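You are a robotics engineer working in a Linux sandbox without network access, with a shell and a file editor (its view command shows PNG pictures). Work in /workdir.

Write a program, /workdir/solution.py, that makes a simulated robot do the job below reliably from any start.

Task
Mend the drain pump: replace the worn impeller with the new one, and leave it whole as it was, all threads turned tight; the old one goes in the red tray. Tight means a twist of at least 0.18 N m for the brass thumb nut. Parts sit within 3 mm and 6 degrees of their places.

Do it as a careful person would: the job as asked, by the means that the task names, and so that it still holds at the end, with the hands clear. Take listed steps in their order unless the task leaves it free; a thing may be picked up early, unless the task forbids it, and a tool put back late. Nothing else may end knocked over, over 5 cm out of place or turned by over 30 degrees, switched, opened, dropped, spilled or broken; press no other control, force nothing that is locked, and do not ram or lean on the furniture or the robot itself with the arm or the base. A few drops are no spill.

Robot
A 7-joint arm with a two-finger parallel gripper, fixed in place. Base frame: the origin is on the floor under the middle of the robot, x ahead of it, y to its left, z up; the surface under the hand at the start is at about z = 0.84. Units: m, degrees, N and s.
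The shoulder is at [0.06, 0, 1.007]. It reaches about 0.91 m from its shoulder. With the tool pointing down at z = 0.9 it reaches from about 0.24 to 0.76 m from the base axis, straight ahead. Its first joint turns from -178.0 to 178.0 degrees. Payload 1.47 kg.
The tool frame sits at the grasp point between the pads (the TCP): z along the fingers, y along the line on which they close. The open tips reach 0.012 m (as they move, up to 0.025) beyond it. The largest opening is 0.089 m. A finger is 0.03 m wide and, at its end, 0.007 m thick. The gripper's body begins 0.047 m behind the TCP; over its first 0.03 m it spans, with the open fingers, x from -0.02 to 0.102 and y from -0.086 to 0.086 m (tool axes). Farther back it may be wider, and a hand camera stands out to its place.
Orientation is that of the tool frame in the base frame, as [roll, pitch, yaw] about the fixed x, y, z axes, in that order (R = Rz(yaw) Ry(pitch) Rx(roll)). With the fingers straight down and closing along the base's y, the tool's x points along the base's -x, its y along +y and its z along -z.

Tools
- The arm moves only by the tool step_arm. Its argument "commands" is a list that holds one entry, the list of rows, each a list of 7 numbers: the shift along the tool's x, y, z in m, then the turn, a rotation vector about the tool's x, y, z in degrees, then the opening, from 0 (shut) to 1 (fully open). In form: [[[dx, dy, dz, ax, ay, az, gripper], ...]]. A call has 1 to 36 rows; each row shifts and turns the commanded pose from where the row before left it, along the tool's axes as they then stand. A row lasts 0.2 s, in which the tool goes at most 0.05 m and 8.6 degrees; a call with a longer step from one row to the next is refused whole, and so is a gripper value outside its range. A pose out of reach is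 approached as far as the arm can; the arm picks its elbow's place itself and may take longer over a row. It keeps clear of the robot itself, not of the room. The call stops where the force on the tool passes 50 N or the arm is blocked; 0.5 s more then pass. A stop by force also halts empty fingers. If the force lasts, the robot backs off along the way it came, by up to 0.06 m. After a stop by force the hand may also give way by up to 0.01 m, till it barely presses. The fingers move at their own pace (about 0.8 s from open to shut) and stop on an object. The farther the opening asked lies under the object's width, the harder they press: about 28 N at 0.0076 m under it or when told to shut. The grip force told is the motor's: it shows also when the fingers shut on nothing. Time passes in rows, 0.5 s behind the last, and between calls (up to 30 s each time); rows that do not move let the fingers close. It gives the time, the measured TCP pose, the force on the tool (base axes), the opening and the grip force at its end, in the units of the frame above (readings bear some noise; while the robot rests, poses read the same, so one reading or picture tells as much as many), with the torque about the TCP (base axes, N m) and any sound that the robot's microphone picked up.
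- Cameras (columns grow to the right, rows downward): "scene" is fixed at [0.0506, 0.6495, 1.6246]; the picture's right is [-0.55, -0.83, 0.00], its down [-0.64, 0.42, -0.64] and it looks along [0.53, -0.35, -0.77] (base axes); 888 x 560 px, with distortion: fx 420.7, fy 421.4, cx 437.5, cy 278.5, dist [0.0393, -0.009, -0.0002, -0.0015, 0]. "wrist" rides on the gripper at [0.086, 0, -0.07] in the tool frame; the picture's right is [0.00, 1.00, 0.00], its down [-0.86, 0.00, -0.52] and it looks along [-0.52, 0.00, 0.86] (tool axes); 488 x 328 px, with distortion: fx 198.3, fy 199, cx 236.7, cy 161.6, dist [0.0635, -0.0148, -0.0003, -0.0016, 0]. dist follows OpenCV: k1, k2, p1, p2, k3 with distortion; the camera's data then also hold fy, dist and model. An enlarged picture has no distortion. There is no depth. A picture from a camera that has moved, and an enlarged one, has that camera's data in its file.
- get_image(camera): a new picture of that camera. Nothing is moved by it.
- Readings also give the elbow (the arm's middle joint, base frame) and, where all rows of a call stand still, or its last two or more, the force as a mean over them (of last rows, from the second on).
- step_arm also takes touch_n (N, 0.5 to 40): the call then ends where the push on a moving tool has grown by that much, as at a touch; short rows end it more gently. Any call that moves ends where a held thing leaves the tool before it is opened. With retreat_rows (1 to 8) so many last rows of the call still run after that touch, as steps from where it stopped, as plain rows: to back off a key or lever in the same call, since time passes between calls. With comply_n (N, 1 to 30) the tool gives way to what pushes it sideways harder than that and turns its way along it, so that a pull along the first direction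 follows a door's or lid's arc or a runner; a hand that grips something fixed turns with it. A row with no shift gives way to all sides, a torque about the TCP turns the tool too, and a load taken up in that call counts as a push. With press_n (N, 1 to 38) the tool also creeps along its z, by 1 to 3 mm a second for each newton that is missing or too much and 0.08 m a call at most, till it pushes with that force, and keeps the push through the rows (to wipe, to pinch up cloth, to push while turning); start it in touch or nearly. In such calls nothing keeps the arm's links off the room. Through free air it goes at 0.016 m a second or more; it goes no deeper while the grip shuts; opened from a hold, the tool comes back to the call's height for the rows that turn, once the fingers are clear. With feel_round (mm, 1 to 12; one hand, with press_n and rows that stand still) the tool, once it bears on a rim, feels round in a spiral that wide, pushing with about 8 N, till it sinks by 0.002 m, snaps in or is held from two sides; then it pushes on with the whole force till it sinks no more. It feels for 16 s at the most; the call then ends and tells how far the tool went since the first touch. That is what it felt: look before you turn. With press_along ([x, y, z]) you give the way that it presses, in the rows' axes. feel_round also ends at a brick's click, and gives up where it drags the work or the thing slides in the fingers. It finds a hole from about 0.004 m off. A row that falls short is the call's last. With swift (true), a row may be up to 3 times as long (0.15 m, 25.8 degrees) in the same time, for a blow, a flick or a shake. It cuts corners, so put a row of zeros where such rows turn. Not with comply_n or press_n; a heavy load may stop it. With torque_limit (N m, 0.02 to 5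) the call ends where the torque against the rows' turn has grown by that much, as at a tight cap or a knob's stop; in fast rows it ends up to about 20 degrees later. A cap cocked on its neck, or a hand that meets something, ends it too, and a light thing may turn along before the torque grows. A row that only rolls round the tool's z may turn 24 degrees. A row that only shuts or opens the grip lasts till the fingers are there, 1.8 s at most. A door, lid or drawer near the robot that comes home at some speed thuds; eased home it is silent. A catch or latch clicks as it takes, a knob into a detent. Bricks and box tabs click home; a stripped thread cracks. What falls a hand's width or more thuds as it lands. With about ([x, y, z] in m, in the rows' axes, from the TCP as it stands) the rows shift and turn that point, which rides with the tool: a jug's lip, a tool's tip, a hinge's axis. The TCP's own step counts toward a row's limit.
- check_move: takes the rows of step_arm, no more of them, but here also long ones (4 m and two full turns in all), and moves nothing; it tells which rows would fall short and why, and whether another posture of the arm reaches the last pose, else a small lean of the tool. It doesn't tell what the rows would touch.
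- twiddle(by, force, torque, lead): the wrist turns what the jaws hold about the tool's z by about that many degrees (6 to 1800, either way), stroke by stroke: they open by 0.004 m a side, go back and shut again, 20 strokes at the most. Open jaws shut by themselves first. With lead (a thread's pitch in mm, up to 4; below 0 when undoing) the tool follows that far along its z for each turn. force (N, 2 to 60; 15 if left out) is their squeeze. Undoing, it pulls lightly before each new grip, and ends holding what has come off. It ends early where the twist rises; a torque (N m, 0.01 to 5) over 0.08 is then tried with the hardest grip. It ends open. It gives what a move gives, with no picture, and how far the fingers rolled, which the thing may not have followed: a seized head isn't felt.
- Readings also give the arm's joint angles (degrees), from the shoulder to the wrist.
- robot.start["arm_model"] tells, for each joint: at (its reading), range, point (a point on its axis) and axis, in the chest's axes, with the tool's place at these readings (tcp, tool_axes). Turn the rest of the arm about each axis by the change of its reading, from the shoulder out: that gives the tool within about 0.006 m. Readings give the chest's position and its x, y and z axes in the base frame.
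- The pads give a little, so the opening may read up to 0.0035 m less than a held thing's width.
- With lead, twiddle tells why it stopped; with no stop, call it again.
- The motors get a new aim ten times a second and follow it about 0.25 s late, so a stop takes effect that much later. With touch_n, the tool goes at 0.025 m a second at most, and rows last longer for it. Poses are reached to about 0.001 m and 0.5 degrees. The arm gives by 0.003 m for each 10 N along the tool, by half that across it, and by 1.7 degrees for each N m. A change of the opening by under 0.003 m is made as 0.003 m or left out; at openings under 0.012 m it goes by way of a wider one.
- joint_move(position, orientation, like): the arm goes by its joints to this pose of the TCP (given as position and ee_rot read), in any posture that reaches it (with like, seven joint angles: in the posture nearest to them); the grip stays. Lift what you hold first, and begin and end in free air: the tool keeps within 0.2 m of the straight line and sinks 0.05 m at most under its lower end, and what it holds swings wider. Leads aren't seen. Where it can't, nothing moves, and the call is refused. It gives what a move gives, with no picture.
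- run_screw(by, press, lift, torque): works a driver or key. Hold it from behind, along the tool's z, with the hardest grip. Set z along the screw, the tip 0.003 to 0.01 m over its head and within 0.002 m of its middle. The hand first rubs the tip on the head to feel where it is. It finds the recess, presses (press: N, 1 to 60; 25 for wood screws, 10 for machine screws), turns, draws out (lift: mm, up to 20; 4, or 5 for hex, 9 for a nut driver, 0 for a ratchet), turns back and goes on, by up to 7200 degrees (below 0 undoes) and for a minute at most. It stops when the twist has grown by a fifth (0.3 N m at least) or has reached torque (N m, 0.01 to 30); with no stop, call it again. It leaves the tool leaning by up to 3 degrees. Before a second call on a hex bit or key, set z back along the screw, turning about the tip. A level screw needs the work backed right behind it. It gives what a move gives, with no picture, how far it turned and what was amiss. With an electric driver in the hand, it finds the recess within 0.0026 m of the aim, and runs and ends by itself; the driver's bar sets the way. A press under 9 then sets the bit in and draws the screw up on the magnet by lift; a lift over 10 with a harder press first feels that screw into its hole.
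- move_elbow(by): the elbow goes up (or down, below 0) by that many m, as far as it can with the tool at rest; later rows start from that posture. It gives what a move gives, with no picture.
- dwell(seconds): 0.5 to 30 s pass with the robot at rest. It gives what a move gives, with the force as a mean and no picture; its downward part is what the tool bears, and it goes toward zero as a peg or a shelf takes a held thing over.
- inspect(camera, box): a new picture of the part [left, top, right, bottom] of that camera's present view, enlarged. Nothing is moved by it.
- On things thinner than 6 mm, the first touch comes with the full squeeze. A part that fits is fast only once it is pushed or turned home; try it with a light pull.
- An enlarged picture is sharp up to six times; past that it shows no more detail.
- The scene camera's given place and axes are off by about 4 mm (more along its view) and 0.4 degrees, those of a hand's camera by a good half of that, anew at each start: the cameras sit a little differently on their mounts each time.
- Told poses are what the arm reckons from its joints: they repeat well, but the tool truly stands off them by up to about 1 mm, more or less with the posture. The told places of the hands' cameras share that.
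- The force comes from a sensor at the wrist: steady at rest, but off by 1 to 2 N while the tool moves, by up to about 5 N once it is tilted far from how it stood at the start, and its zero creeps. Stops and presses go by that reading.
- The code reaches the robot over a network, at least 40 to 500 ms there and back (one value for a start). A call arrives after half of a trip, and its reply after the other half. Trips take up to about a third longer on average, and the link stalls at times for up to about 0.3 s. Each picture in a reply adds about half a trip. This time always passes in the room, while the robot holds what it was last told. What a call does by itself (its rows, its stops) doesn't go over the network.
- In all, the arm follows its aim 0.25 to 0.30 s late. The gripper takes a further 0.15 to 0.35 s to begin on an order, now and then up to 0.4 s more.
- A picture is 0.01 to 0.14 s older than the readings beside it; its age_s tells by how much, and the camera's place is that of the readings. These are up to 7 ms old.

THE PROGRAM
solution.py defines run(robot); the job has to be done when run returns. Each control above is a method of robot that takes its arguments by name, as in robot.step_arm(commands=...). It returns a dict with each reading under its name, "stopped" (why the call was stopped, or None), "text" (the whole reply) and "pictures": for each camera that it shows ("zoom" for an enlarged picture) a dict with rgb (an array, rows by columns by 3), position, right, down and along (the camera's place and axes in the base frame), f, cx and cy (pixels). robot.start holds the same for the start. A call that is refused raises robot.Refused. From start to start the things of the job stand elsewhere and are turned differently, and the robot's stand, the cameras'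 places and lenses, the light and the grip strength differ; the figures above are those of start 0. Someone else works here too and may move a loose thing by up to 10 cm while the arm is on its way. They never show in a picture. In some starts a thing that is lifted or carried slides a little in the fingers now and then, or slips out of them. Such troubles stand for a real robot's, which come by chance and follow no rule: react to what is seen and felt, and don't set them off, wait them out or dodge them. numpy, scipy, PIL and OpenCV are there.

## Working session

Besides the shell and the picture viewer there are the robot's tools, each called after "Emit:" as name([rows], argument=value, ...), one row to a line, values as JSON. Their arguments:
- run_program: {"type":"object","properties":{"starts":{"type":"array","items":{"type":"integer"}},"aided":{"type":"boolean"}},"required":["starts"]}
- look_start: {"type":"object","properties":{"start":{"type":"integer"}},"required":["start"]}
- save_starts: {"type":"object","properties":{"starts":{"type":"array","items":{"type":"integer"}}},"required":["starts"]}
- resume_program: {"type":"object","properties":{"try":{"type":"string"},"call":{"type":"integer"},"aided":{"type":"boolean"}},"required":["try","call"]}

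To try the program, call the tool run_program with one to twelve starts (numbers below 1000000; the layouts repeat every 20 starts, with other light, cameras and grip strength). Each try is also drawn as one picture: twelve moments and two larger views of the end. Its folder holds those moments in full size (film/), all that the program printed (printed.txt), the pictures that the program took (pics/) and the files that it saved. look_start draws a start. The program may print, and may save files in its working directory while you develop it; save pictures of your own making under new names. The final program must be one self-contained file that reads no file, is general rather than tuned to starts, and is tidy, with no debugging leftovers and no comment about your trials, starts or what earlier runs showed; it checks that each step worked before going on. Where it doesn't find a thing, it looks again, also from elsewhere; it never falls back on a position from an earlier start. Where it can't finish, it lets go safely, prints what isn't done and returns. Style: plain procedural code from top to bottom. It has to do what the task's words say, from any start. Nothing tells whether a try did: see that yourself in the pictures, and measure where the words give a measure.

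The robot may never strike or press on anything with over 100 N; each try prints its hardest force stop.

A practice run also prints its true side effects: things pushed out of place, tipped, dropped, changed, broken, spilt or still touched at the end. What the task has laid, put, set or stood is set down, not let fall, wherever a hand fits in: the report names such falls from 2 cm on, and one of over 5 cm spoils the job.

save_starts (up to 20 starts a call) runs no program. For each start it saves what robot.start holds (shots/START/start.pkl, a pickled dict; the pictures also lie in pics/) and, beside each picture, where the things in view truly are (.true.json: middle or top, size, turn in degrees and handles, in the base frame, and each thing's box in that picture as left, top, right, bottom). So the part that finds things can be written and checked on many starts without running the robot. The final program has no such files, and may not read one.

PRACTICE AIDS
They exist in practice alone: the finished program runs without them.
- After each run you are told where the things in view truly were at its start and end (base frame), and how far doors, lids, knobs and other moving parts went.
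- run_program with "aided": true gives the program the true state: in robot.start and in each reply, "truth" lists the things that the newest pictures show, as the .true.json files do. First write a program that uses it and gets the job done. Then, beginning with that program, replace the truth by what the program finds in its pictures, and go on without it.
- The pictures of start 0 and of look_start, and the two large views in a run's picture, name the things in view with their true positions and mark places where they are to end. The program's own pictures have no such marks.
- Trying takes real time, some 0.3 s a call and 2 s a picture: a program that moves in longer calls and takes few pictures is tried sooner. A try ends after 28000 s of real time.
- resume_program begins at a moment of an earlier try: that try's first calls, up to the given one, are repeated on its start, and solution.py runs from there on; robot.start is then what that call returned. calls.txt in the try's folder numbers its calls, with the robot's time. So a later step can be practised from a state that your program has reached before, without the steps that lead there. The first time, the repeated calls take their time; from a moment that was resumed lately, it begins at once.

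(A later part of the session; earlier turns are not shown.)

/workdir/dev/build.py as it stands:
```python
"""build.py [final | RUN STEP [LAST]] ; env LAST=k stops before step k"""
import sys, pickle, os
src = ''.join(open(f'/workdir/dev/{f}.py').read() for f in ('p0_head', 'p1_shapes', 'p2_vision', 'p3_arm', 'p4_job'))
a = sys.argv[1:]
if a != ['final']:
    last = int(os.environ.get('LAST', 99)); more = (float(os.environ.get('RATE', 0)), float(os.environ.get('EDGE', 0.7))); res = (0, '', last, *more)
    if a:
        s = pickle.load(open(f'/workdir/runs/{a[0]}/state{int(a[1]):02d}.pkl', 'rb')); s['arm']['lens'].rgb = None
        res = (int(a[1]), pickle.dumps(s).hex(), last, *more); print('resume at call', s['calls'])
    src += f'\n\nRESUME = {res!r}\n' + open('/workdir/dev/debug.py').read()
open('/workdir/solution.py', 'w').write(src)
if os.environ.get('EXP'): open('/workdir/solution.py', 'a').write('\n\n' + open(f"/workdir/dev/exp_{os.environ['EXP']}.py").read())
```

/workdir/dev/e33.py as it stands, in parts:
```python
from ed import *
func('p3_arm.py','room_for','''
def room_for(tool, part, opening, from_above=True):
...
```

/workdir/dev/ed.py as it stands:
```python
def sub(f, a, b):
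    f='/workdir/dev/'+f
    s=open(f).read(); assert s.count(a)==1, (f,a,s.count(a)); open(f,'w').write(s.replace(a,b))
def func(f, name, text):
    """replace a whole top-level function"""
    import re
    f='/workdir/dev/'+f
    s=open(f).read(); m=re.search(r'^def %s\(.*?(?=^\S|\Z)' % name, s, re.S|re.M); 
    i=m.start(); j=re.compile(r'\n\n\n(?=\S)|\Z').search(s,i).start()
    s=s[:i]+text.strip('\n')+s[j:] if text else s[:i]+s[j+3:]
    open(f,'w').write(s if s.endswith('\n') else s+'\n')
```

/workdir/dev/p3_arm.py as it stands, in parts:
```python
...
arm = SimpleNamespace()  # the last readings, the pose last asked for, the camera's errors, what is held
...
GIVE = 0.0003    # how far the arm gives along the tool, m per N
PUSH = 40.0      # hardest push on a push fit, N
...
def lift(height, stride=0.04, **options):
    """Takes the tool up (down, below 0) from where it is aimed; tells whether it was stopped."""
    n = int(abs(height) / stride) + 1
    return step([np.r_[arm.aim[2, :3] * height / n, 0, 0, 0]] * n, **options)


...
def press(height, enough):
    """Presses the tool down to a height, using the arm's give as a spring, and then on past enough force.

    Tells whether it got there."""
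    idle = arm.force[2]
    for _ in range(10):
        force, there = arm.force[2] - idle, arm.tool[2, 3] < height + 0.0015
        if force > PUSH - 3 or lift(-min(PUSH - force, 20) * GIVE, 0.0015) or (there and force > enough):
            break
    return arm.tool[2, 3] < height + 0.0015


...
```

```bash
cd /workdir/dev && python - <<'E'
from ed import *
sub('p3_arm.py', '''    idle = arm.force[2]
    for _ in range(10):
        force, there = arm.force[2] - idle, arm.tool[2, 3] < height + 0.0015
        if force > PUSH - 3 or lift(-min(PUSH - force, 20) * GIVE, 0.0015) or (there and force > enough):
            break
    return arm.tool[2, 3] < height + 0.0015
''', '''    idle, near_enough = arm.force[2], height + 0.0025
    for _ in range(10):
        force, there = arm.force[2] - idle, arm.tool[2, 3] < near_enough
        if force > PUSH - 3 or lift(-min(PUSH - force, 20) * GIVE, 0.0015) or (there and force > enough):
            break
    return arm.tool[2, 3] < near_enough
''')
E
cat tz.py; python tz.py 024; ls ../runs | grep 024; cat debug.py | head -80
```

```text
import re,sys,glob
for run in sorted(glob.glob(f'/workdir/runs/{sys.argv[1]}_*')):
    step=0; out={}
    for l in open(run+'/log.txt'):
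        w=l.split()
        if len(w)>3 and w[2]=='STEP': step=int(w[3])
        m=re.search(r'Tz (-?[\d.]+)',l)
        if m and step in (15,16): out.setdefault(step,[]).append(float(m.group(1)))
    print(run.split('/')[-1], {k:(min(v),max(v)) for k,v in out.items()})
024_start115 {15: (-0.07, 0.22), 16: (-0.07, 0.26)}
024_start141 {15: (-0.03, 0.28), 16: (-0.03, 0.27)}
024_start143 {15: (-0.01, 0.3), 16: (-0.03, 0.3)}
024_start145 {15: (-0.03, 0.3), 16: (-0.01, 0.28)}
024_start146 {15: (0.02, 0.32), 16: (-0.03, 0.31)}
024_start150 {15: (-0.03, 0.3), 16: (0.02, 0.31)}
024_start115
024_start141
024_start143
024_start145
024_start146
024_start150


# ================================================================ development logging
import pickle as _pk, os as _os, time as _time
_L = open('log.txt', 'w', buffering=1)
_D = SimpleNamespace(calls=0, t=0.0, truth={}, step=0, text='')
def _log(*a): print('%4d %6.1f' % (_D.calls, _D.t), *a, file=_L)
def _pp(T): return 'None' if T is None else '(%.1f %.1f %.1f | %.1f l%.1f)' % (*(T[:3, 3] * 1000), yaw_of(T), lean_of(T))
_names = {id(NUT): 'nut', id(COVER): 'cover', id(PLATE): 'plate', id(CHAMBER): 'chamber', id(CAP): 'cap', id(NEW): 'new', id(WORN): 'worn', id(TRAY): 'scrap'}
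def _nm(shape): return _names.get(id(shape), 'motor')
def _truth(shape, T):
    key = _nm(shape); c = [t for t in _D.truth if key in t['name'] and 'centre' in t]
    if not c or T is None: return ''
    t = min(c, key=lambda t: np.linalg.norm(np.array(t['centre'][:2]) - T[:2, 3]))
    return 'TRUE %s %s y%s t%s' % (t['centre'][:2], t.get('foot_top_z'), t['yaw'] + 90, t.get('tilt'))
_S = SimpleNamespace(left=None, x0=None, rate=RESUME[3], rng=None, was=None, count={}, most=1)
def _inject(r, name, kw):
    free = getattr(arm, 'held', None) is not None and (not arm.held.mounted)
    if not free: _S.was = None
    elif _S.was is not arm.held:
        _S.was = arm.held; _S.left = _S.x0 = None
        key = (arm.held.name, _D.step)
        if _S.count.get(key, 0) < _S.most and _S.rng.random() < _S.rate:
            _S.count[key] = _S.count.get(key, 0) + 1
            if _S.rng.random() < RESUME[4]: _S.x0 = _S.rng.uniform(-0.11, -0.005)
            else: _S.left = _S.rng.uniform(0.0, 0.3)
    if name == 'step_arm' and free and (_S.left is not None or _S.x0 is not None):
        rows = kw['commands'][0]; at = np.linalg.inv(job.pump) @ arm.aim
        for k, row in enumerate(rows):
            was = at[0, 3]; at = nudged(at, np.r_[row[:3], np.radians(row[3:6])])
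            if _S.left is not None: _S.left -= np.linalg.norm(row[:3])
            if (_S.left is not None and _S.left <= 0) or (_S.x0 is not None and (was - _S.x0) * (at[0, 3] - _S.x0) < 0):
                _S.left = _S.x0 = None
                more = [[*x[:6], min(1.0, (arm.width + 0.012) / WIDE)] for x in rows[k:k + 2]]
                r.step_arm(**{**kw, 'commands': [rows[:k] + more]})
                out = dict(r.step_arm(commands=[[[0, 0, 0.0, 0, 0, 0, 0]]])); out['stopped'] = 'injected'
                _log('INJECTED', arm.held.name, _pp(np.linalg.inv(job.pump) @ pose(out['position'])))
                return out
    return getattr(r, name)(**kw)
class _Robot:
    def __init__(s, r): s.r = r; s.start = r.start; s.Refused = r.Refused
    def __getattr__(s, name):
        def call(**kw):
            _D.calls += 1
            try: r = _inject(s.r, name, kw)
            except s.r.Refused as e:
                _log('REFUSED', name, str(e)[:300]); raise
            _D.t = r.get('time', _D.t)
            if r.get('pictures'): _D.truth = r.get('truth', [])
            extra = [l[:75] for l in r['text'].split('\n') if not l.startswith(('time', 'position', 'ee_rot', 'wrist_force', 'torque:', 'grip_width', 'gripper_force', 'joint', 'elbow', 'chest', 'stops so', 'mean force'))]
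            if name == 'check_move': _log('   check', r['text'][:200].replace('\n', ' '))
            elif name not in ('inspect', 'get_image'):
                opts = {k: v for k, v in kw.items() if k != 'commands'} if name != 'joint_move' else ''
                _log('   .', name[:4], len(kw.get('commands', [[]])[0]), opts or '', 'p', [round(v * 1000, 1) for v in r['position']], 'q7', r['joint angles'][6], 'F', r['wrist_force'], 'Tz', r['torque'][2], 'w', r['grip_width'], 'STOP' if r['stopped'] else '', extra or '')
            return r
        return call
_look = look
def look(points, margin, past_held=True):
    v = _look(points, margin, past_held); v.n = _D.calls
    _pk.dump(dict(told=v.told, camera=v.camera, screens=v.screens, f=v.f, centre=v.centre, tool=arm.tool, width=arm.width, truth=_D.truth, cast=arm.cast), open('v%04d.pkl' % v.n, 'wb'))
    return v
_fit = fit
def fit(views, shape, T, freedom, reach=0.002, error=None):
    out = _fit(views, shape, T, freedom, reach, error)
    if freedom is not LOOSE: _log('  fit', _nm(shape), 'L' if freedom is LEVEL else 'U' if freedom is UPRIGHT else 'F', _pp(out[0]), 'q%.2f p%.2f' % (out[1], painted(views[0], shape, out[0])), _truth(shape, out[0]), '' if error is None else np.round(out[2] * 1000, 1))
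    return out
_check_grasp = check_grasp
def check_grasp():
    ok = _check_grasp(); s = between(arm.first_grasp, arm.grasp)
    _log(' grasp', arm.held.name, ok, _pp(arm.grasp), 'slide', np.round(s[:3] * 1000, 1), np.round(np.degrees(s[3:]), 1))
    return ok
def _loc(T):
    if T is None: return 'None'
    L = np.linalg.inv(job.pump) @ T
    return '[%.0f %.0f %.0f | y%.0f tilt %.0f]' % (*(L[:3, 3] * 1000), yaw_of(L), np.degrees(np.arccos(np.clip(L[2, 2], -1, 1))))
def _tloc(part):
    c = [t for t in _D.truth if _nm(part.shape) in t['name'] and 'centre' in t]
    return ['%s t%s' % (np.round(carry(np.linalg.inv(job.pump), t['centre']) * 1000), t['tilt']) for t in c]
_scrutinise = scrutinise
def scrutinise(part, guess, level):
```

```bash
cd /workdir/runs/024_start115 && awk '/STEP 15/,/STEP 16/' log.txt | grep '  \. ' | sed -E 's/p \[[^]]*\]//' | cut -c1-130 | tail -32
```

```text
1516 3288.0    . step 10   q7 78.7 F [0.0, -0.6, 1.7] Tz -0.05 w 0.0372  
1519 3290.0    . step 2   q7 69.5 F [0.0, -1.0, 1.7] Tz -0.07 w 0.0372  
1520 3290.9    . step 1 {'touch_n': 5}  q7 69.8 F [0.0, -0.8, 1.5] Tz -0.06 w 0.0372  
1522 3293.1    . step 1 {'touch_n': 5}  q7 68.3 F [0.1, -0.7, 1.8] Tz -0.07 w 0.0372  
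1524 3294.3    . step 1   q7 68.2 F [0.1, -0.7, 1.7] Tz -0.06 w 0.0372  
1525 3295.2    . step 1   q7 68.2 F [0.3, -0.8, 1.8] Tz -0.07 w 0.0372  
1526 3296.1    . step 1   q7 68.1 F [0.1, -0.8, 2.0] Tz -0.07 w 0.0372  
1527 3296.9    . step 1   q7 68.7 F [0.2, -1.0, 1.5] Tz -0.06 w 0.0372  
1528 3297.8    . step 1   q7 68.7 F [0.1, -0.8, 1.6] Tz -0.06 w 0.0372  
1529 3298.7    . step 1   q7 68.1 F [0.1, -1.0, 1.7] Tz -0.07 w 0.0372  
1530 3299.6    . step 1   q7 68.2 F [0.0, -1.1, 1.7] Tz -0.07 w 0.0372  
1531 3301.0    . step 3   q7 4.8 F [0.1, -0.8, 1.8] Tz -0.06 w 0.0372  
1532 3301.9    . step 1   q7 4.9 F [-0.3, -0.8, 1.9] Tz -0.07 w 0.0372  
1533 3303.2    . step 1   q7 4.9 F [-0.6, -2.9, 1.9] Tz -0.03 w 0.0268  
1534 3304.0    . step 1   q7 7.4 F [-0.2, -3.9, 1.6] Tz 0.09 w 0.0268  
1535 3304.9    . step 1   q7 10.2 F [0.7, -3.3, 1.9] Tz 0.07 w 0.0264  
1536 3305.8    . step 1   q7 13.2 F [-0.1, -4.0, 1.8] Tz -0.02 w 0.0264  
1537 3306.7    . step 1   q7 15.6 F [-0.5, -4.6, 2.0] Tz 0.09 w 0.026  
1538 3307.5    . step 1   q7 18.4 F [-0.6, -5.1, 1.7] Tz 0.11 w 0.026  
1539 3308.4    . step 1   q7 21.0 F [-0.9, -4.8, 1.8] Tz 0.12 w 0.026  
1540 3309.3    . step 1   q7 23.8 F [-1.2, -4.5, 1.6] Tz 0.17 w 0.026  
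1541 3310.2    . step 1   q7 26.6 F [-2.1, -4.6, 2.4] Tz 0.19 w 0.026  
1542 3311.1    . step 1   q7 29.4 F [-1.3, -5.0, 1.7] Tz 0.22 w 0.026  
1543 3312.8    . step 1   q7 29.4 F [0.1, -1.1, 1.5] Tz -0.07 w 0.0376  
1544 3314.8    . step 1 {'touch_n': 6}  q7 31.0 F [-0.2, -1.1, 1.7] Tz -0.05 w 0.0376  
```

```bash
cd /workdir/dev && python build.py final && cd .. && wc -l solution.py && awk 'length>120' solution.py | wc -l && python -c "import solution" && grep -nE "open\(|pickle|truth|RESUME|debug|print\(" solution.py; grep -n "#" solution.py | cut -c1-170; python - <<'E'
import ast,re
src=open('/workdir/solution.py').read()
t=ast.parse(src)
names=[n.name for n in t.body if isinstance(n,(ast.FunctionDef,ast.ClassDef))]
for n in t.body:
    if isinstance(n,ast.Assign):
        for x in n.targets:
            for y in ast.walk(x):
                if isinstance(y,ast.Name): names.append(y.id)
used={}
for n in ast.walk(t):
    if isinstance(n,ast.Name) and isinstance(n.ctx,ast.Load): used[n.id]=used.get(n.id,0)+1
print('unused',[n for n in names if n not in used])
import builtins
# undefined names
for f in [n for n in t.body if isinstance(n,ast.FunctionDef)]:
    loc=set()
    for n in ast.walk(f):
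        if isinstance(n,ast.Name) and not isinstance(n.ctx,ast.Load): loc.add(n.id)
        if isinstance(n,ast.arg): loc.add(n.arg)
        if isinstance(n,ast.FunctionDef): loc.add(n.name)
        if isinstance(n,ast.ExceptHandler) and n.name: loc.add(n.name)
    loads={n.id for n in ast.walk(f) if isinstance(n,ast.Name) and isinstance(n.ctx,ast.Load)}
    und=[n for n in loads if n not in loc and n not in names and not hasattr(builtins,n) and n not in ('np','cv2','Rotation','cache','product','SimpleNamespace')]
    un=[n for n in loc if n not in loads and n!='_' and n!=f.name]
    if und or un: print(f.name,'undefined',und,'unused',un)
E
```

```text
1513 solution.py
0
1476:            print(f'Trouble: {trouble}.')
1478:            print(f'Trouble: {loss}.')
1511:            print('Not done: ' + '; '.join(words for words, *_ in steps[done:]) + '.')
1513:    print('The pump is mended.')
27:# ---------------------------------------------------------------- poses
82:# ---------------------------------------------------------------- shapes
207:# Colours are ranges of log(red / green) and of log(blue / green).
212:TRUE_SLATE = np.array([-0.13, 0.0, 0.13])  # the pump's base in neutral light, as log(colour / green)
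239:# How far a pose may be off its guess, in shift (m) and turn (rad).
246:# ---------------------------------------------------------------- pictures
440:# ---------------------------------------------------------------- the arm
442:arm = SimpleNamespace()  # the last readings, the pose last asked for, the camera's errors, what is held
443:job = SimpleNamespace()  # the pump's pose and the parts
445:WIDE = 0.089     # largest opening
446:TRAVEL = 0.18    # height of the TCP over the bench at which it passes over the pump
447:HIGH = 0.22      # the same, for a tilted hand
448:PLAY = 0.012     # how much wider than a fallen part the fingers open
449:WRIST = 158.0    # the last joint is used up to this angle, either way
450:GIVE = 0.0003    # how far the arm gives along the tool, m per N
451:PUSH = 40.0      # hardest push on a push fit, N
452:PITCH = 0.001    # of the studs' thread
453:TIGHT = 0.28     # twist to reach on a nut, N m
620:# ---------------------------------------------------------------- looking
792:# ---------------------------------------------------------------- a part that has fallen or been moved
1012:# ---------------------------------------------------------------- taking, carrying and fitting a part
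1237:# ---------------------------------------------------------------- the nuts
1325:# ---------------------------------------------------------------- the job
unused []
```

```bash
cd /workdir/dev && cat p1_shapes.py p2_vision.py
```

```text
# ---------------------------------------------------------------- shapes

def disc(r, x=0.0, y=0.0):
    return [(x, y, r)]


def slab(dx, dy, r=0.05, x=0.0, y=0.0):
    return [(x + i * (dx / 2 - r), y + j * (dy / 2 - r), r) for i in (-1, 1) for j in (-1, 1)]


def flange(r_middle, r_end):
    return disc(r_middle) + disc(r_end, 0, -48) + disc(r_end, 0, 48)


def hull(discs):
    """The corners of the convex hull of some discs, the first one repeated at the end."""
    angles = np.arange(180) * np.pi / 90
    cloud = np.vstack([np.c_[x + r * np.cos(angles), y + r * np.sin(angles)] for x, y, r in discs])
    ring = cloud[cv2.convexHull(cloud.astype(np.float32), returnPoints=False)[:, 0]]
    return np.vstack([ring, ring[:1]])


def outline(discs, z, spacing):
    """Evenly spaced points round a hull (m), with their tangents."""
    ring = hull(discs)
    run = np.r_[0, np.cumsum(np.linalg.norm(np.diff(ring, axis=0), axis=1))]
    n = 4 * max(5, int(run[-1] / spacing / 4))
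    at = (np.arange(n) + 0.5) * run[-1] / n
    ahead, behind = [np.c_[np.interp((at + d) % run[-1], run, ring[:, 0]),
                           np.interp((at + d) % run[-1], run, ring[:, 1]), np.full(n, z)] for d in (0.2, -0.2)]
    way = ahead - behind
    return (ahead + behind) / 2000, way / np.linalg.norm(way, axis=1)[:, None]


def solid_of(discs, low, high):
    """A prism as half-spaces, rows of an outward normal and its distance (m); the foot comes last."""
    ring = cv2.approxPolyDP(hull(discs)[:-1].astype(np.float32), 0.06, True)[:, 0].astype(float)
    normals = (np.roll(ring, -1, 0) - ring)[:, ::-1] * [1, -1]
    normals /= np.linalg.norm(normals, axis=1)[:, None]
    sides = np.c_[normals, np.zeros(len(ring)), (normals * ring).sum(1) / 1000]
    return np.vstack([sides, [0, 0, 1, high / 1000], [0, 0, -1, -low / 1000]])


def carry_solid(T, solid):
    normals = solid[:, :3] @ T[:3, :3].T
    return np.c_[normals, solid[:, 3] + normals @ T[:3, 3]]


def outside(solid, points):
    """About how far each point lies outside a solid."""
    return (points @ solid[:, :3].T - solid[:, 3]).max(1)


def hides(solid, points, eye):
    """Whether a solid stands between each point and the eye."""
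    room = solid[:, 3] - 0.0001 - points @ solid[:, :3].T
    rate = (eye - points) @ solid[:, :3].T + 1e-12
    share = room / rate
    return np.where(rate < 0, share, 0).max(1) < np.where(rate > 0, share, 1).min(1)


def shape_of(points, ways, solids, skin, colour, period, posts, masks):
    """posts are the solids that are cylinders, masks those that hide the skin under another colour."""
    radius = np.linalg.norm(np.vstack([points, skin])[:, :2], axis=1).max()
    return SimpleNamespace(points=points, ways=ways, solids=solids, skin=skin, colour=colour, period=period,
                           posts=posts, masks=masks, radius=radius, long=radius > 0.03)


def drawing(prisms=(), marks=(), blinds=(), paint=(), colour=None, period=360, spacing=2.0):
    """A thing to look for; it looks the same after a turn by period (0: after any turn).

    prisms (discs, foot, top) give edges and hide what is behind them; marks (discs, z) only give
    edges; blinds only hide; paint (discs, z) are loops that lie on the thing's colour."""
    solids = [solid_of(*prism) for prism in [*prisms, *blinds]]
    edges = [np.hstack(outline(discs, z, spacing)) for discs, z in marks]
    for discs, low, high in prisms:
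        for z, inward in ((high, -0.0005), (low, 0.0005)):
            loop = np.hstack(outline(discs, z, spacing))
            edges.append(loop[np.all([outside(s, loop[:, :3] + [0, 0, inward]) > -0.0002 for s in solids], 0)])
    edges = np.vstack(edges)
    skin = np.vstack([outline(discs, z, 4 * spacing)[0] for discs, z in paint])
    posts = [np.array([*discs[0], low, high]) / 1000 for discs, low, high in [*prisms, *blinds] if len(discs) == 1]
    return shape_of(edges[:, :3], edges[:, 3:], solids, skin, colour, period, posts, [])


def assembly(pieces):
    """Shapes at their poses as one shape, with the first one's colour and period."""
    first = pieces[0][0]
    solids = [carry_solid(T, solid) for shape, T in pieces for solid in shape.solids]
    return shape_of(np.vstack([carry(T, shape.points) for shape, T in pieces]),
                    np.vstack([shape.ways @ T[:3, :3].T for shape, T in pieces]),
                    solids, first.skin, first.colour, first.period, [], solids)


def unhidden(solids, points, eye):
    seen = np.ones(len(points), bool)
    for solid in solids:
        seen[seen] = ~hides(solid, points[seen], eye)
    return seen


def contour(shape, T, eye):
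    """Points and tangents, in the shape's frame, of the edges and flanks that it shows to an eye."""
    eye = carry(np.linalg.inv(T), eye)
    points, ways = [shape.points], [shape.ways]
    for x, y, r, low, high in shape.posts:
        across = np.array([y - eye[1], eye[0] - x])
        if np.linalg.norm(across) > 1.2 * abs(eye[2]):
            flanks = [[*([x, y] + side * across / np.linalg.norm(across)), z]
                      for side in (-r, r) for z in np.arange(low + 0.001, high, r / 12)]
            points.append(flanks)
            ways.append([[0, 0, 1]] * len(flanks))
    points, ways = np.vstack(points), np.vstack(ways)
    seen = unhidden(shape.solids, points, eye)
    return points[seen], ways[seen]


def lies(shape):
    """The ways in which a shape may lie, as poses that put its lowest point at height 0."""
    for roll in range(0, 360 if shape.period == 360 else 181, 18):
        for pitch in (0, -18, 18) if shape.period else (0,):
            T = tilted(pose(), pitch, roll)
            yield raised(T, -carry(T, shape.points)[:, 2].min())


# Colours are ranges of log(red / green) and of log(blue / green).
BLUE, SLATE = (-1.3, -0.1, 0.12, 1.0), (-0.5, 0.12, -0.1, 0.45)
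CREAM, GREY = (-0.03, 0.14, -0.26, 0.02), (-0.08, 0.12, -0.2, 0.08)
BRASS, YELLOW = (0.0, 0.7, -2.5, -0.2), (0.0, 0.35, -2.5, -0.55)
RED, BROWN = (0.6, 2.5, -0.7, 0.4), (0.25, 0.75, -0.8, -0.2)
TRUE_SLATE = np.array([-0.13, 0.0, 0.13])  # the pump's base in neutral light, as log(colour / green)

STUD_HOLES = [disc(3.6, 0, -48), disc(3.6, 0, 48)]
NUT = drawing([(disc(13.25), 10, 20)], [(disc(3.5), 20), (disc(3.5), 0), (disc(8), 0)], [(disc(8), 0, 10)],
              [(disc(7), 15), (disc(11), 15)], BRASS, 0, 1.2)
COVER = drawing([(flange(27, 10.5), 0, 6)],
                [(hole, z) for hole in STUD_HOLES for z in (0, 6)] + [(disc(8), 0), (disc(8), 26)],
                [(disc(11.3), 6, 25.5)], [(flange(23, 7.5), 3)], BLUE, 180)
PLATE = drawing([(flange(29, 12), 0, 6)], [(hole, z) for hole in STUD_HOLES + [disc(9.3)] for z in (0, 6)], [],
                [(flange(25, 8), 3), (disc(14), 3)], CREAM, 180)
CHAMBER = drawing([(disc(28), 0, 27), (disc(8, 0, -48), 0, 27), (disc(8, 0, 48), 0, 27)],
                  [(hole, z) for hole in STUD_HOLES + [disc(21)] for z in (0, 27)],
                  [(slab(6, 84), 0, 27), (slab(15, 50, 1, 20, -36), 6, 20)],
                  [(disc(24.5), 13), (slab(2, 30, 1, 20, -44), 13), (slab(8, 30, 1, 20, -44), 13)], GREY, 360)
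CAP = drawing([(disc(7.9), 0.4, 10.8)], [(disc(2.8), 0.4)], [], [(disc(3), 6), (disc(6), 6)], YELLOW, 0, 1.0)
NEW, WORN = [drawing([(disc(18), 0, 3), (disc(9), 3, 16), (slab(36, 3), 3, 15), (slab(3, 36), 3, vane)],
                     [(slab(8.5, 8.5), 0), (slab(8.5, 8.5), 16)], [],
                     [(disc(7.3), 12), (disc(14), 2)], colour, period, 1.0)
             for vane, colour, period in ((15, GREY, 90), (8, BROWN, 180))]
TRAY = drawing([], [(slab(100, 120, 13), 25), (slab(95, 115, 10.5), 25)],
               [(slab(3, 108, x=x), 0, 24) for x in (-48, 48)] + [(slab(88, 3, y=y), 0, 24) for y in (-58, 58)],
               [(slab(70, 90, 5), 4), (slab(45, 60, 5), 4)], RED, 180, 4.0)
MOTOR = drawing([(slab(120, 170, 3), 0, 10), (flange(29, 12), 78, 84)], [(disc(21), 84)],
                [(slab(56, 84), 10, 50), (slab(30, 44, 2, -30, 0), 15, 48), (disc(24), 50, 78),
                 (disc(3, 0, -48), 84, 129), (disc(3, 0, 48), 84, 129)],
                [(slab(108, 158, 3), 10)], SLATE, 180, 2.5)

# How far a pose may be off its guess, in shift (m) and turn (rad).
LEVEL = [0.004, 0.004, 0.0002, 0.002, 0.002, 0.08]
UPRIGHT = [0.004, 0.004, 0.004, 0.002, 0.002, 0.08]
FREE = [0.004, 0.004, 0.004, 0.05, 0.05, 0.08]
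LOOSE = [0.01, 0.01, 0.01, 0.2, 0.2, 0.2]


# ---------------------------------------------------------------- pictures

def view_of(picture, error=np.zeros(6), cast=0.0, screens=()):
    """A picture with its camera, put right for the camera's error of pose and colour cast; screens hide things."""
    told = np.eye(4)
    told[:3] = np.c_[picture['right'], picture['down'], picture['along'], picture['position']]
    told[:3, :3] = Rotation.from_matrix(told[:3, :3]).as_matrix()
    dist = picture.get('dist')
    return SimpleNamespace(rgb=cv2.GaussianBlur((picture['rgb'] / np.exp(cast)).astype(np.float32), (0, 0), 0.8),
                           told=told, camera=nudged(told, error), screens=list(screens),
                           f=np.array([picture['f'], picture.get('fy', picture['f'])]),
                           centre=np.array([picture['cx'], picture['cy']]),
                           dist=np.zeros(5) if dist is None else dist)


def project(view, points, camera=None):
    local = carry(np.linalg.inv(view.camera if camera is None else camera), points)
    x, y = [np.clip(local[..., k] / np.maximum(local[..., 2], 1e-3), -1.8, 1.8) for k in (0, 1)]
    k1, k2, p1, p2, k3 = view.dist
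    r2 = x * x + y * y
    gain = 1 + r2 * (k1 + r2 * (k2 + r2 * k3))
    return np.stack([x * gain + 2 * p1 * x * y + p2 * (r2 + 2 * x * x),
                     y * gain + 2 * p2 * x * y + p1 * (r2 + 2 * y * y)], -1) * view.f + view.centre


def sample(view, pixels):
    pixels = pixels.astype(np.float32)
    return cv2.remap(view.rgb, pixels[..., 0], pixels[..., 1], cv2.INTER_LINEAR, borderMode=cv2.BORDER_REPLICATE)


def framed(view, pixels):
    return np.all((pixels > 3) & (pixels < np.array(view.rgb.shape[1::-1]) - 4), -1)


def visible(view, points, solids=()):
    """Which points are in the picture, hidden neither by a screen nor by one of some more solids."""
    return framed(view, project(view, points)) & unhidden([*view.screens, *solids], points, view.camera[:3, 3])


def tint(rgb, colour):
    """1 where a pixel has the colour, fading to 0 beside it."""
    level = np.log(rgb + 4)
    red, blue = level[..., 0] - level[..., 1], level[..., 2] - level[..., 1]
    miss = np.max([colour[0] - red, red - colour[1], colour[2] - blue, blue - colour[3]], 0)
    return np.clip(1 - miss / 0.08, 0, 1) * (rgb.max(-1) > 25)


def skin_colours(view, shape, T):
    skin = carry(T, shape.skin)
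    skin = skin[visible(view, skin, [carry_solid(T, solid) for solid in shape.masks])]
    return sample(view, project(view, skin)[None])[0] if len(skin) else np.zeros((1, 3))


def painted(view, shape, T):
    """The share of a shape's visible skin that has its colour."""
    return tint(skin_colours(view, shape, T), shape.colour).mean()


def plan_view(view, centre, half, cell):
    """The picture laid flat at the centre's height: rows run along y, columns along x."""
    span = np.arange(-half, half + 1) * cell
    x, y = np.meshgrid(centre[0] + span, centre[1] + span)
    pixels = project(view, np.stack([x, y, np.full_like(x, centre[2])], -1))
    return sample(view, pixels), framed(view, pixels)


def gradients(rgb):
    return [cv2.Sobel(np.log(rgb + 30), cv2.CV_32F, k, 1 - k) / 8 for k in (1, 0)]


def search(view, shape, guess, reach, swing=180.0, count=1, cell=None):
    """The likeliest poses of a shape within reach (m) of a guess and within swing (degrees) about the vertical."""
    cell = cell or max(0.0007, shape.radius / 55, reach / 200)
    wide = reach > 0.03 or swing > 30
    points, ways = contour(shape, guess, guess[:3, 3] + [0, 0, 0.35] if wide else view.camera[:3, 3])
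    seen = np.flatnonzero(wide | visible(view, carry(guess, points)))
    seen = seen[::max(1, len(seen) // 130)]
    points, ways, skin = [p @ guess[:3, :3].T for p in (points[seen], ways[seen], shape.skin)]
    n, rim = int(reach / cell) + 1, int(np.linalg.norm(np.vstack([points, skin])[:, :2], axis=1).max() / cell) + 2
    edges, paint = {}, {}
    for level in {round(z / cell) for z in np.r_[points[:, 2], skin[:, 2]]}:
        rgb, valid = plan_view(view, guess[:3, 3] + [0, 0, level * cell], n + rim, cell)
        dx, dy = gradients(rgb)
        field = np.stack([(dx * dx - dy * dy).sum(-1), 2 * (dx * dy).sum(-1)], -1)
        field *= (valid / (np.linalg.norm(field, axis=-1) + 0.025 ** 2))[..., None]
        edges[level] = cv2.split(cv2.GaussianBlur(field, (0, 0), 0.8))
        paint[level] = (tint(rgb, shape.colour) * valid).astype(np.float32)

    def cells(turn, cloud):
        return (np.rint(carry(turn, cloud) / cell).astype(int) + [rim, rim, 0]).tolist()

    if lean_of(guess) < 10:
        swing = min(swing, shape.period / 2)
    size = 2 * n + 1
    best, best_yaw = np.full((size, size), -1.0, np.float32), np.zeros((size, size))
    for yaw in np.linspace(-swing, swing, 2 * int(swing / np.degrees(2 * cell / shape.radius)) + 1):
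        turn, score = pose(yaw=yaw), np.zeros_like(best)
        for (j, i, level), (a, b, _) in zip(cells(turn, points), carry(turn, ways).tolist()):
            for layer, weight in zip(edges[level], (b * b - a * a, -2 * a * b)):
                cv2.scaleAdd(layer[i:i + size, j:j + size], weight / len(points), score, score)
        for j, i, level in cells(turn, skin):
            cv2.scaleAdd(paint[level][i:i + size, j:j + size], 0.5 / len(skin), score, score)
        best_yaw[score > best] = yaw
        best = np.maximum(best, score)
    found = []
    for _ in range(count):
        i, j = np.unravel_index(best.argmax(), best.shape)
        place = guess[:3, 3] + [(j - n) * cell, (i - n) * cell, 0]
        found.append(pose(place, best_yaw[i, j]) @ pose(-guess[:3, 3]) @ guess)
        best[max(0, i - 10):i + 11, max(0, j - 10):j + 11] = -1
    return found


def edges_near(view, shape, T, reach):
    """For each visible point of the outline, the picture's edges that cross its normal within reach."""
    points, ways = contour(shape, T, view.camera[:3, 3])
    seen = visible(view, carry(T, points))
    points, ways = points[seen], ways[seen]
    if len(points) < 20:
        return None
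    pixels = project(view, carry(T, points))
    way = project(view, carry(T, points + 1e-4 * ways)) - pixels
    way /= np.linalg.norm(way, axis=1)[:, None] + 1e-12
    normal = way[:, ::-1] * [1, -1]
    scale = view.f[0] / np.linalg.norm(carry(T, points.mean(0)) - view.camera[:3, 3])
    offsets = np.arange(-int(2 * reach * scale) - 6, int(2 * reach * scale) + 7) / 2
    across = pixels[:, None] + normal[:, None] * offsets[:, None]
    profile = np.log(np.mean([sample(view, across + s * way[:, None]) for s in (-1.5, 0, 1.5)], 0) + 30)
    slope = np.linalg.norm(profile[:, 3:] - profile[:, :-3], axis=-1) / 1.5
    left, middle, right = slope[:, :-2], slope[:, 1:-1], slope[:, 2:]
    peak = (middle > left) & (middle >= right)
    places = offsets[2:-3] + 0.25 + 0.25 * (left - right) / np.minimum(left - 2 * middle + right, -1e-9) * peak
    return SimpleNamespace(view=view, points=points, pixels=pixels, normal=normal, scale=scale,
                           places=places, strength=peak * middle ** 2 / (middle ** 2 + 0.035 ** 2))


def fit(views, shape, T, freedom, reach=0.002, error=None):
    """Pulls a shape's outline onto the edges in some views, from up to reach (m) away.

    With error, the camera's error is fitted too. Gives the pose, the share of the outline
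    that met an edge, and that error."""
    spread = np.r_[freedom, [] if error is None else [0.003] * 3 + [0.006] * 3]
    state = np.r_[np.zeros(6), [] if error is None else error]

    def misses(found, s):
        cameras = [e.view.camera if error is None else nudged(e.view.told, s[6:]) for e in found]
        moved = nudged(T, s[:6])
        return [((project(e.view, carry(moved, e.points), camera) - e.pixels) * e.normal).sum(1)
                for e, camera in zip(found, cameras)]

    for span in (reach, reach / 2, reach / 4, 0.0):
        if error is not None:
            for view in views:
                view.camera = nudged(view.told, state[6:])
        found = [e for view in views if (e := edges_near(view, shape, nudged(T, state[:6]), 2 * span + 0.0005))]
        if not found:
            return T, 0.0, error
        here = np.concatenate(misses(found, state))
        slopes = np.stack([np.concatenate(misses(found, state + 1e-5 * unit)) - here
                           for unit in np.eye(len(state))], 1) / 1e-5
        for _ in range(5):
            gaps, weights = [], []
            for e, at in zip(found, misses(found, state)):
                gap = e.places - at[:, None]
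                pull = e.strength * np.exp(-0.5 * (gap / max(0.7, e.scale * max(0.6 * span, 0.00025))) ** 2)
                pick = np.arange(len(at)), pull.argmax(1)
                gaps.append(gap[pick])
                weights.append(pull[pick])
            weighted = slopes.T * np.concatenate(weights) / 4
            state = state + np.linalg.solve(weighted @ slopes + np.diag(spread ** -2.0),
                                            weighted @ np.concatenate(gaps) - state / spread ** 2)
    return nudged(T, state[:6]), np.mean(np.concatenate(weights) > 0.2), state[6:]


def ranked(views, shape, fits):
    """The distinct poses of some fits that the views bear out, the one that explains most first."""
    merits, poses = [], []
    for T, share, _ in fits:
        shown = [visible(view, carry(T, contour(shape, T, view.camera[:3, 3])[0])).sum() for view in views]
        paint = np.average([painted(view, shape, T) for view in views], weights=np.add(shown, 1e-6))
        if share > 0.55 and paint > 0.5:
            merits.append(((share - 0.35) * sum(shown) * paint, T))
    for _, T in sorted(merits, key=lambda m: -m[0]):
        turns = [0.02, 0.02, 0.02 * bool(shape.period)]
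        if all(np.linalg.norm(between(T, other) * [1, 1, 1, *turns]) > 0.003 for other in poses):
            poses.append(T)
    return poses


def glimpses(view, shape, place, reach):
    """Poses at which a view seems to show a thing, however it lies, within reach of a place on its support."""
    starts = [T for lie in lies(shape)
              for T in search(view, shape, pose(place) @ lie, reach, count=2, cell=shape.radius / 35 + reach / 150)]
    return ranked([view], shape, [fit([view], shape, T, LOOSE, 0.005) for T in starts])
```

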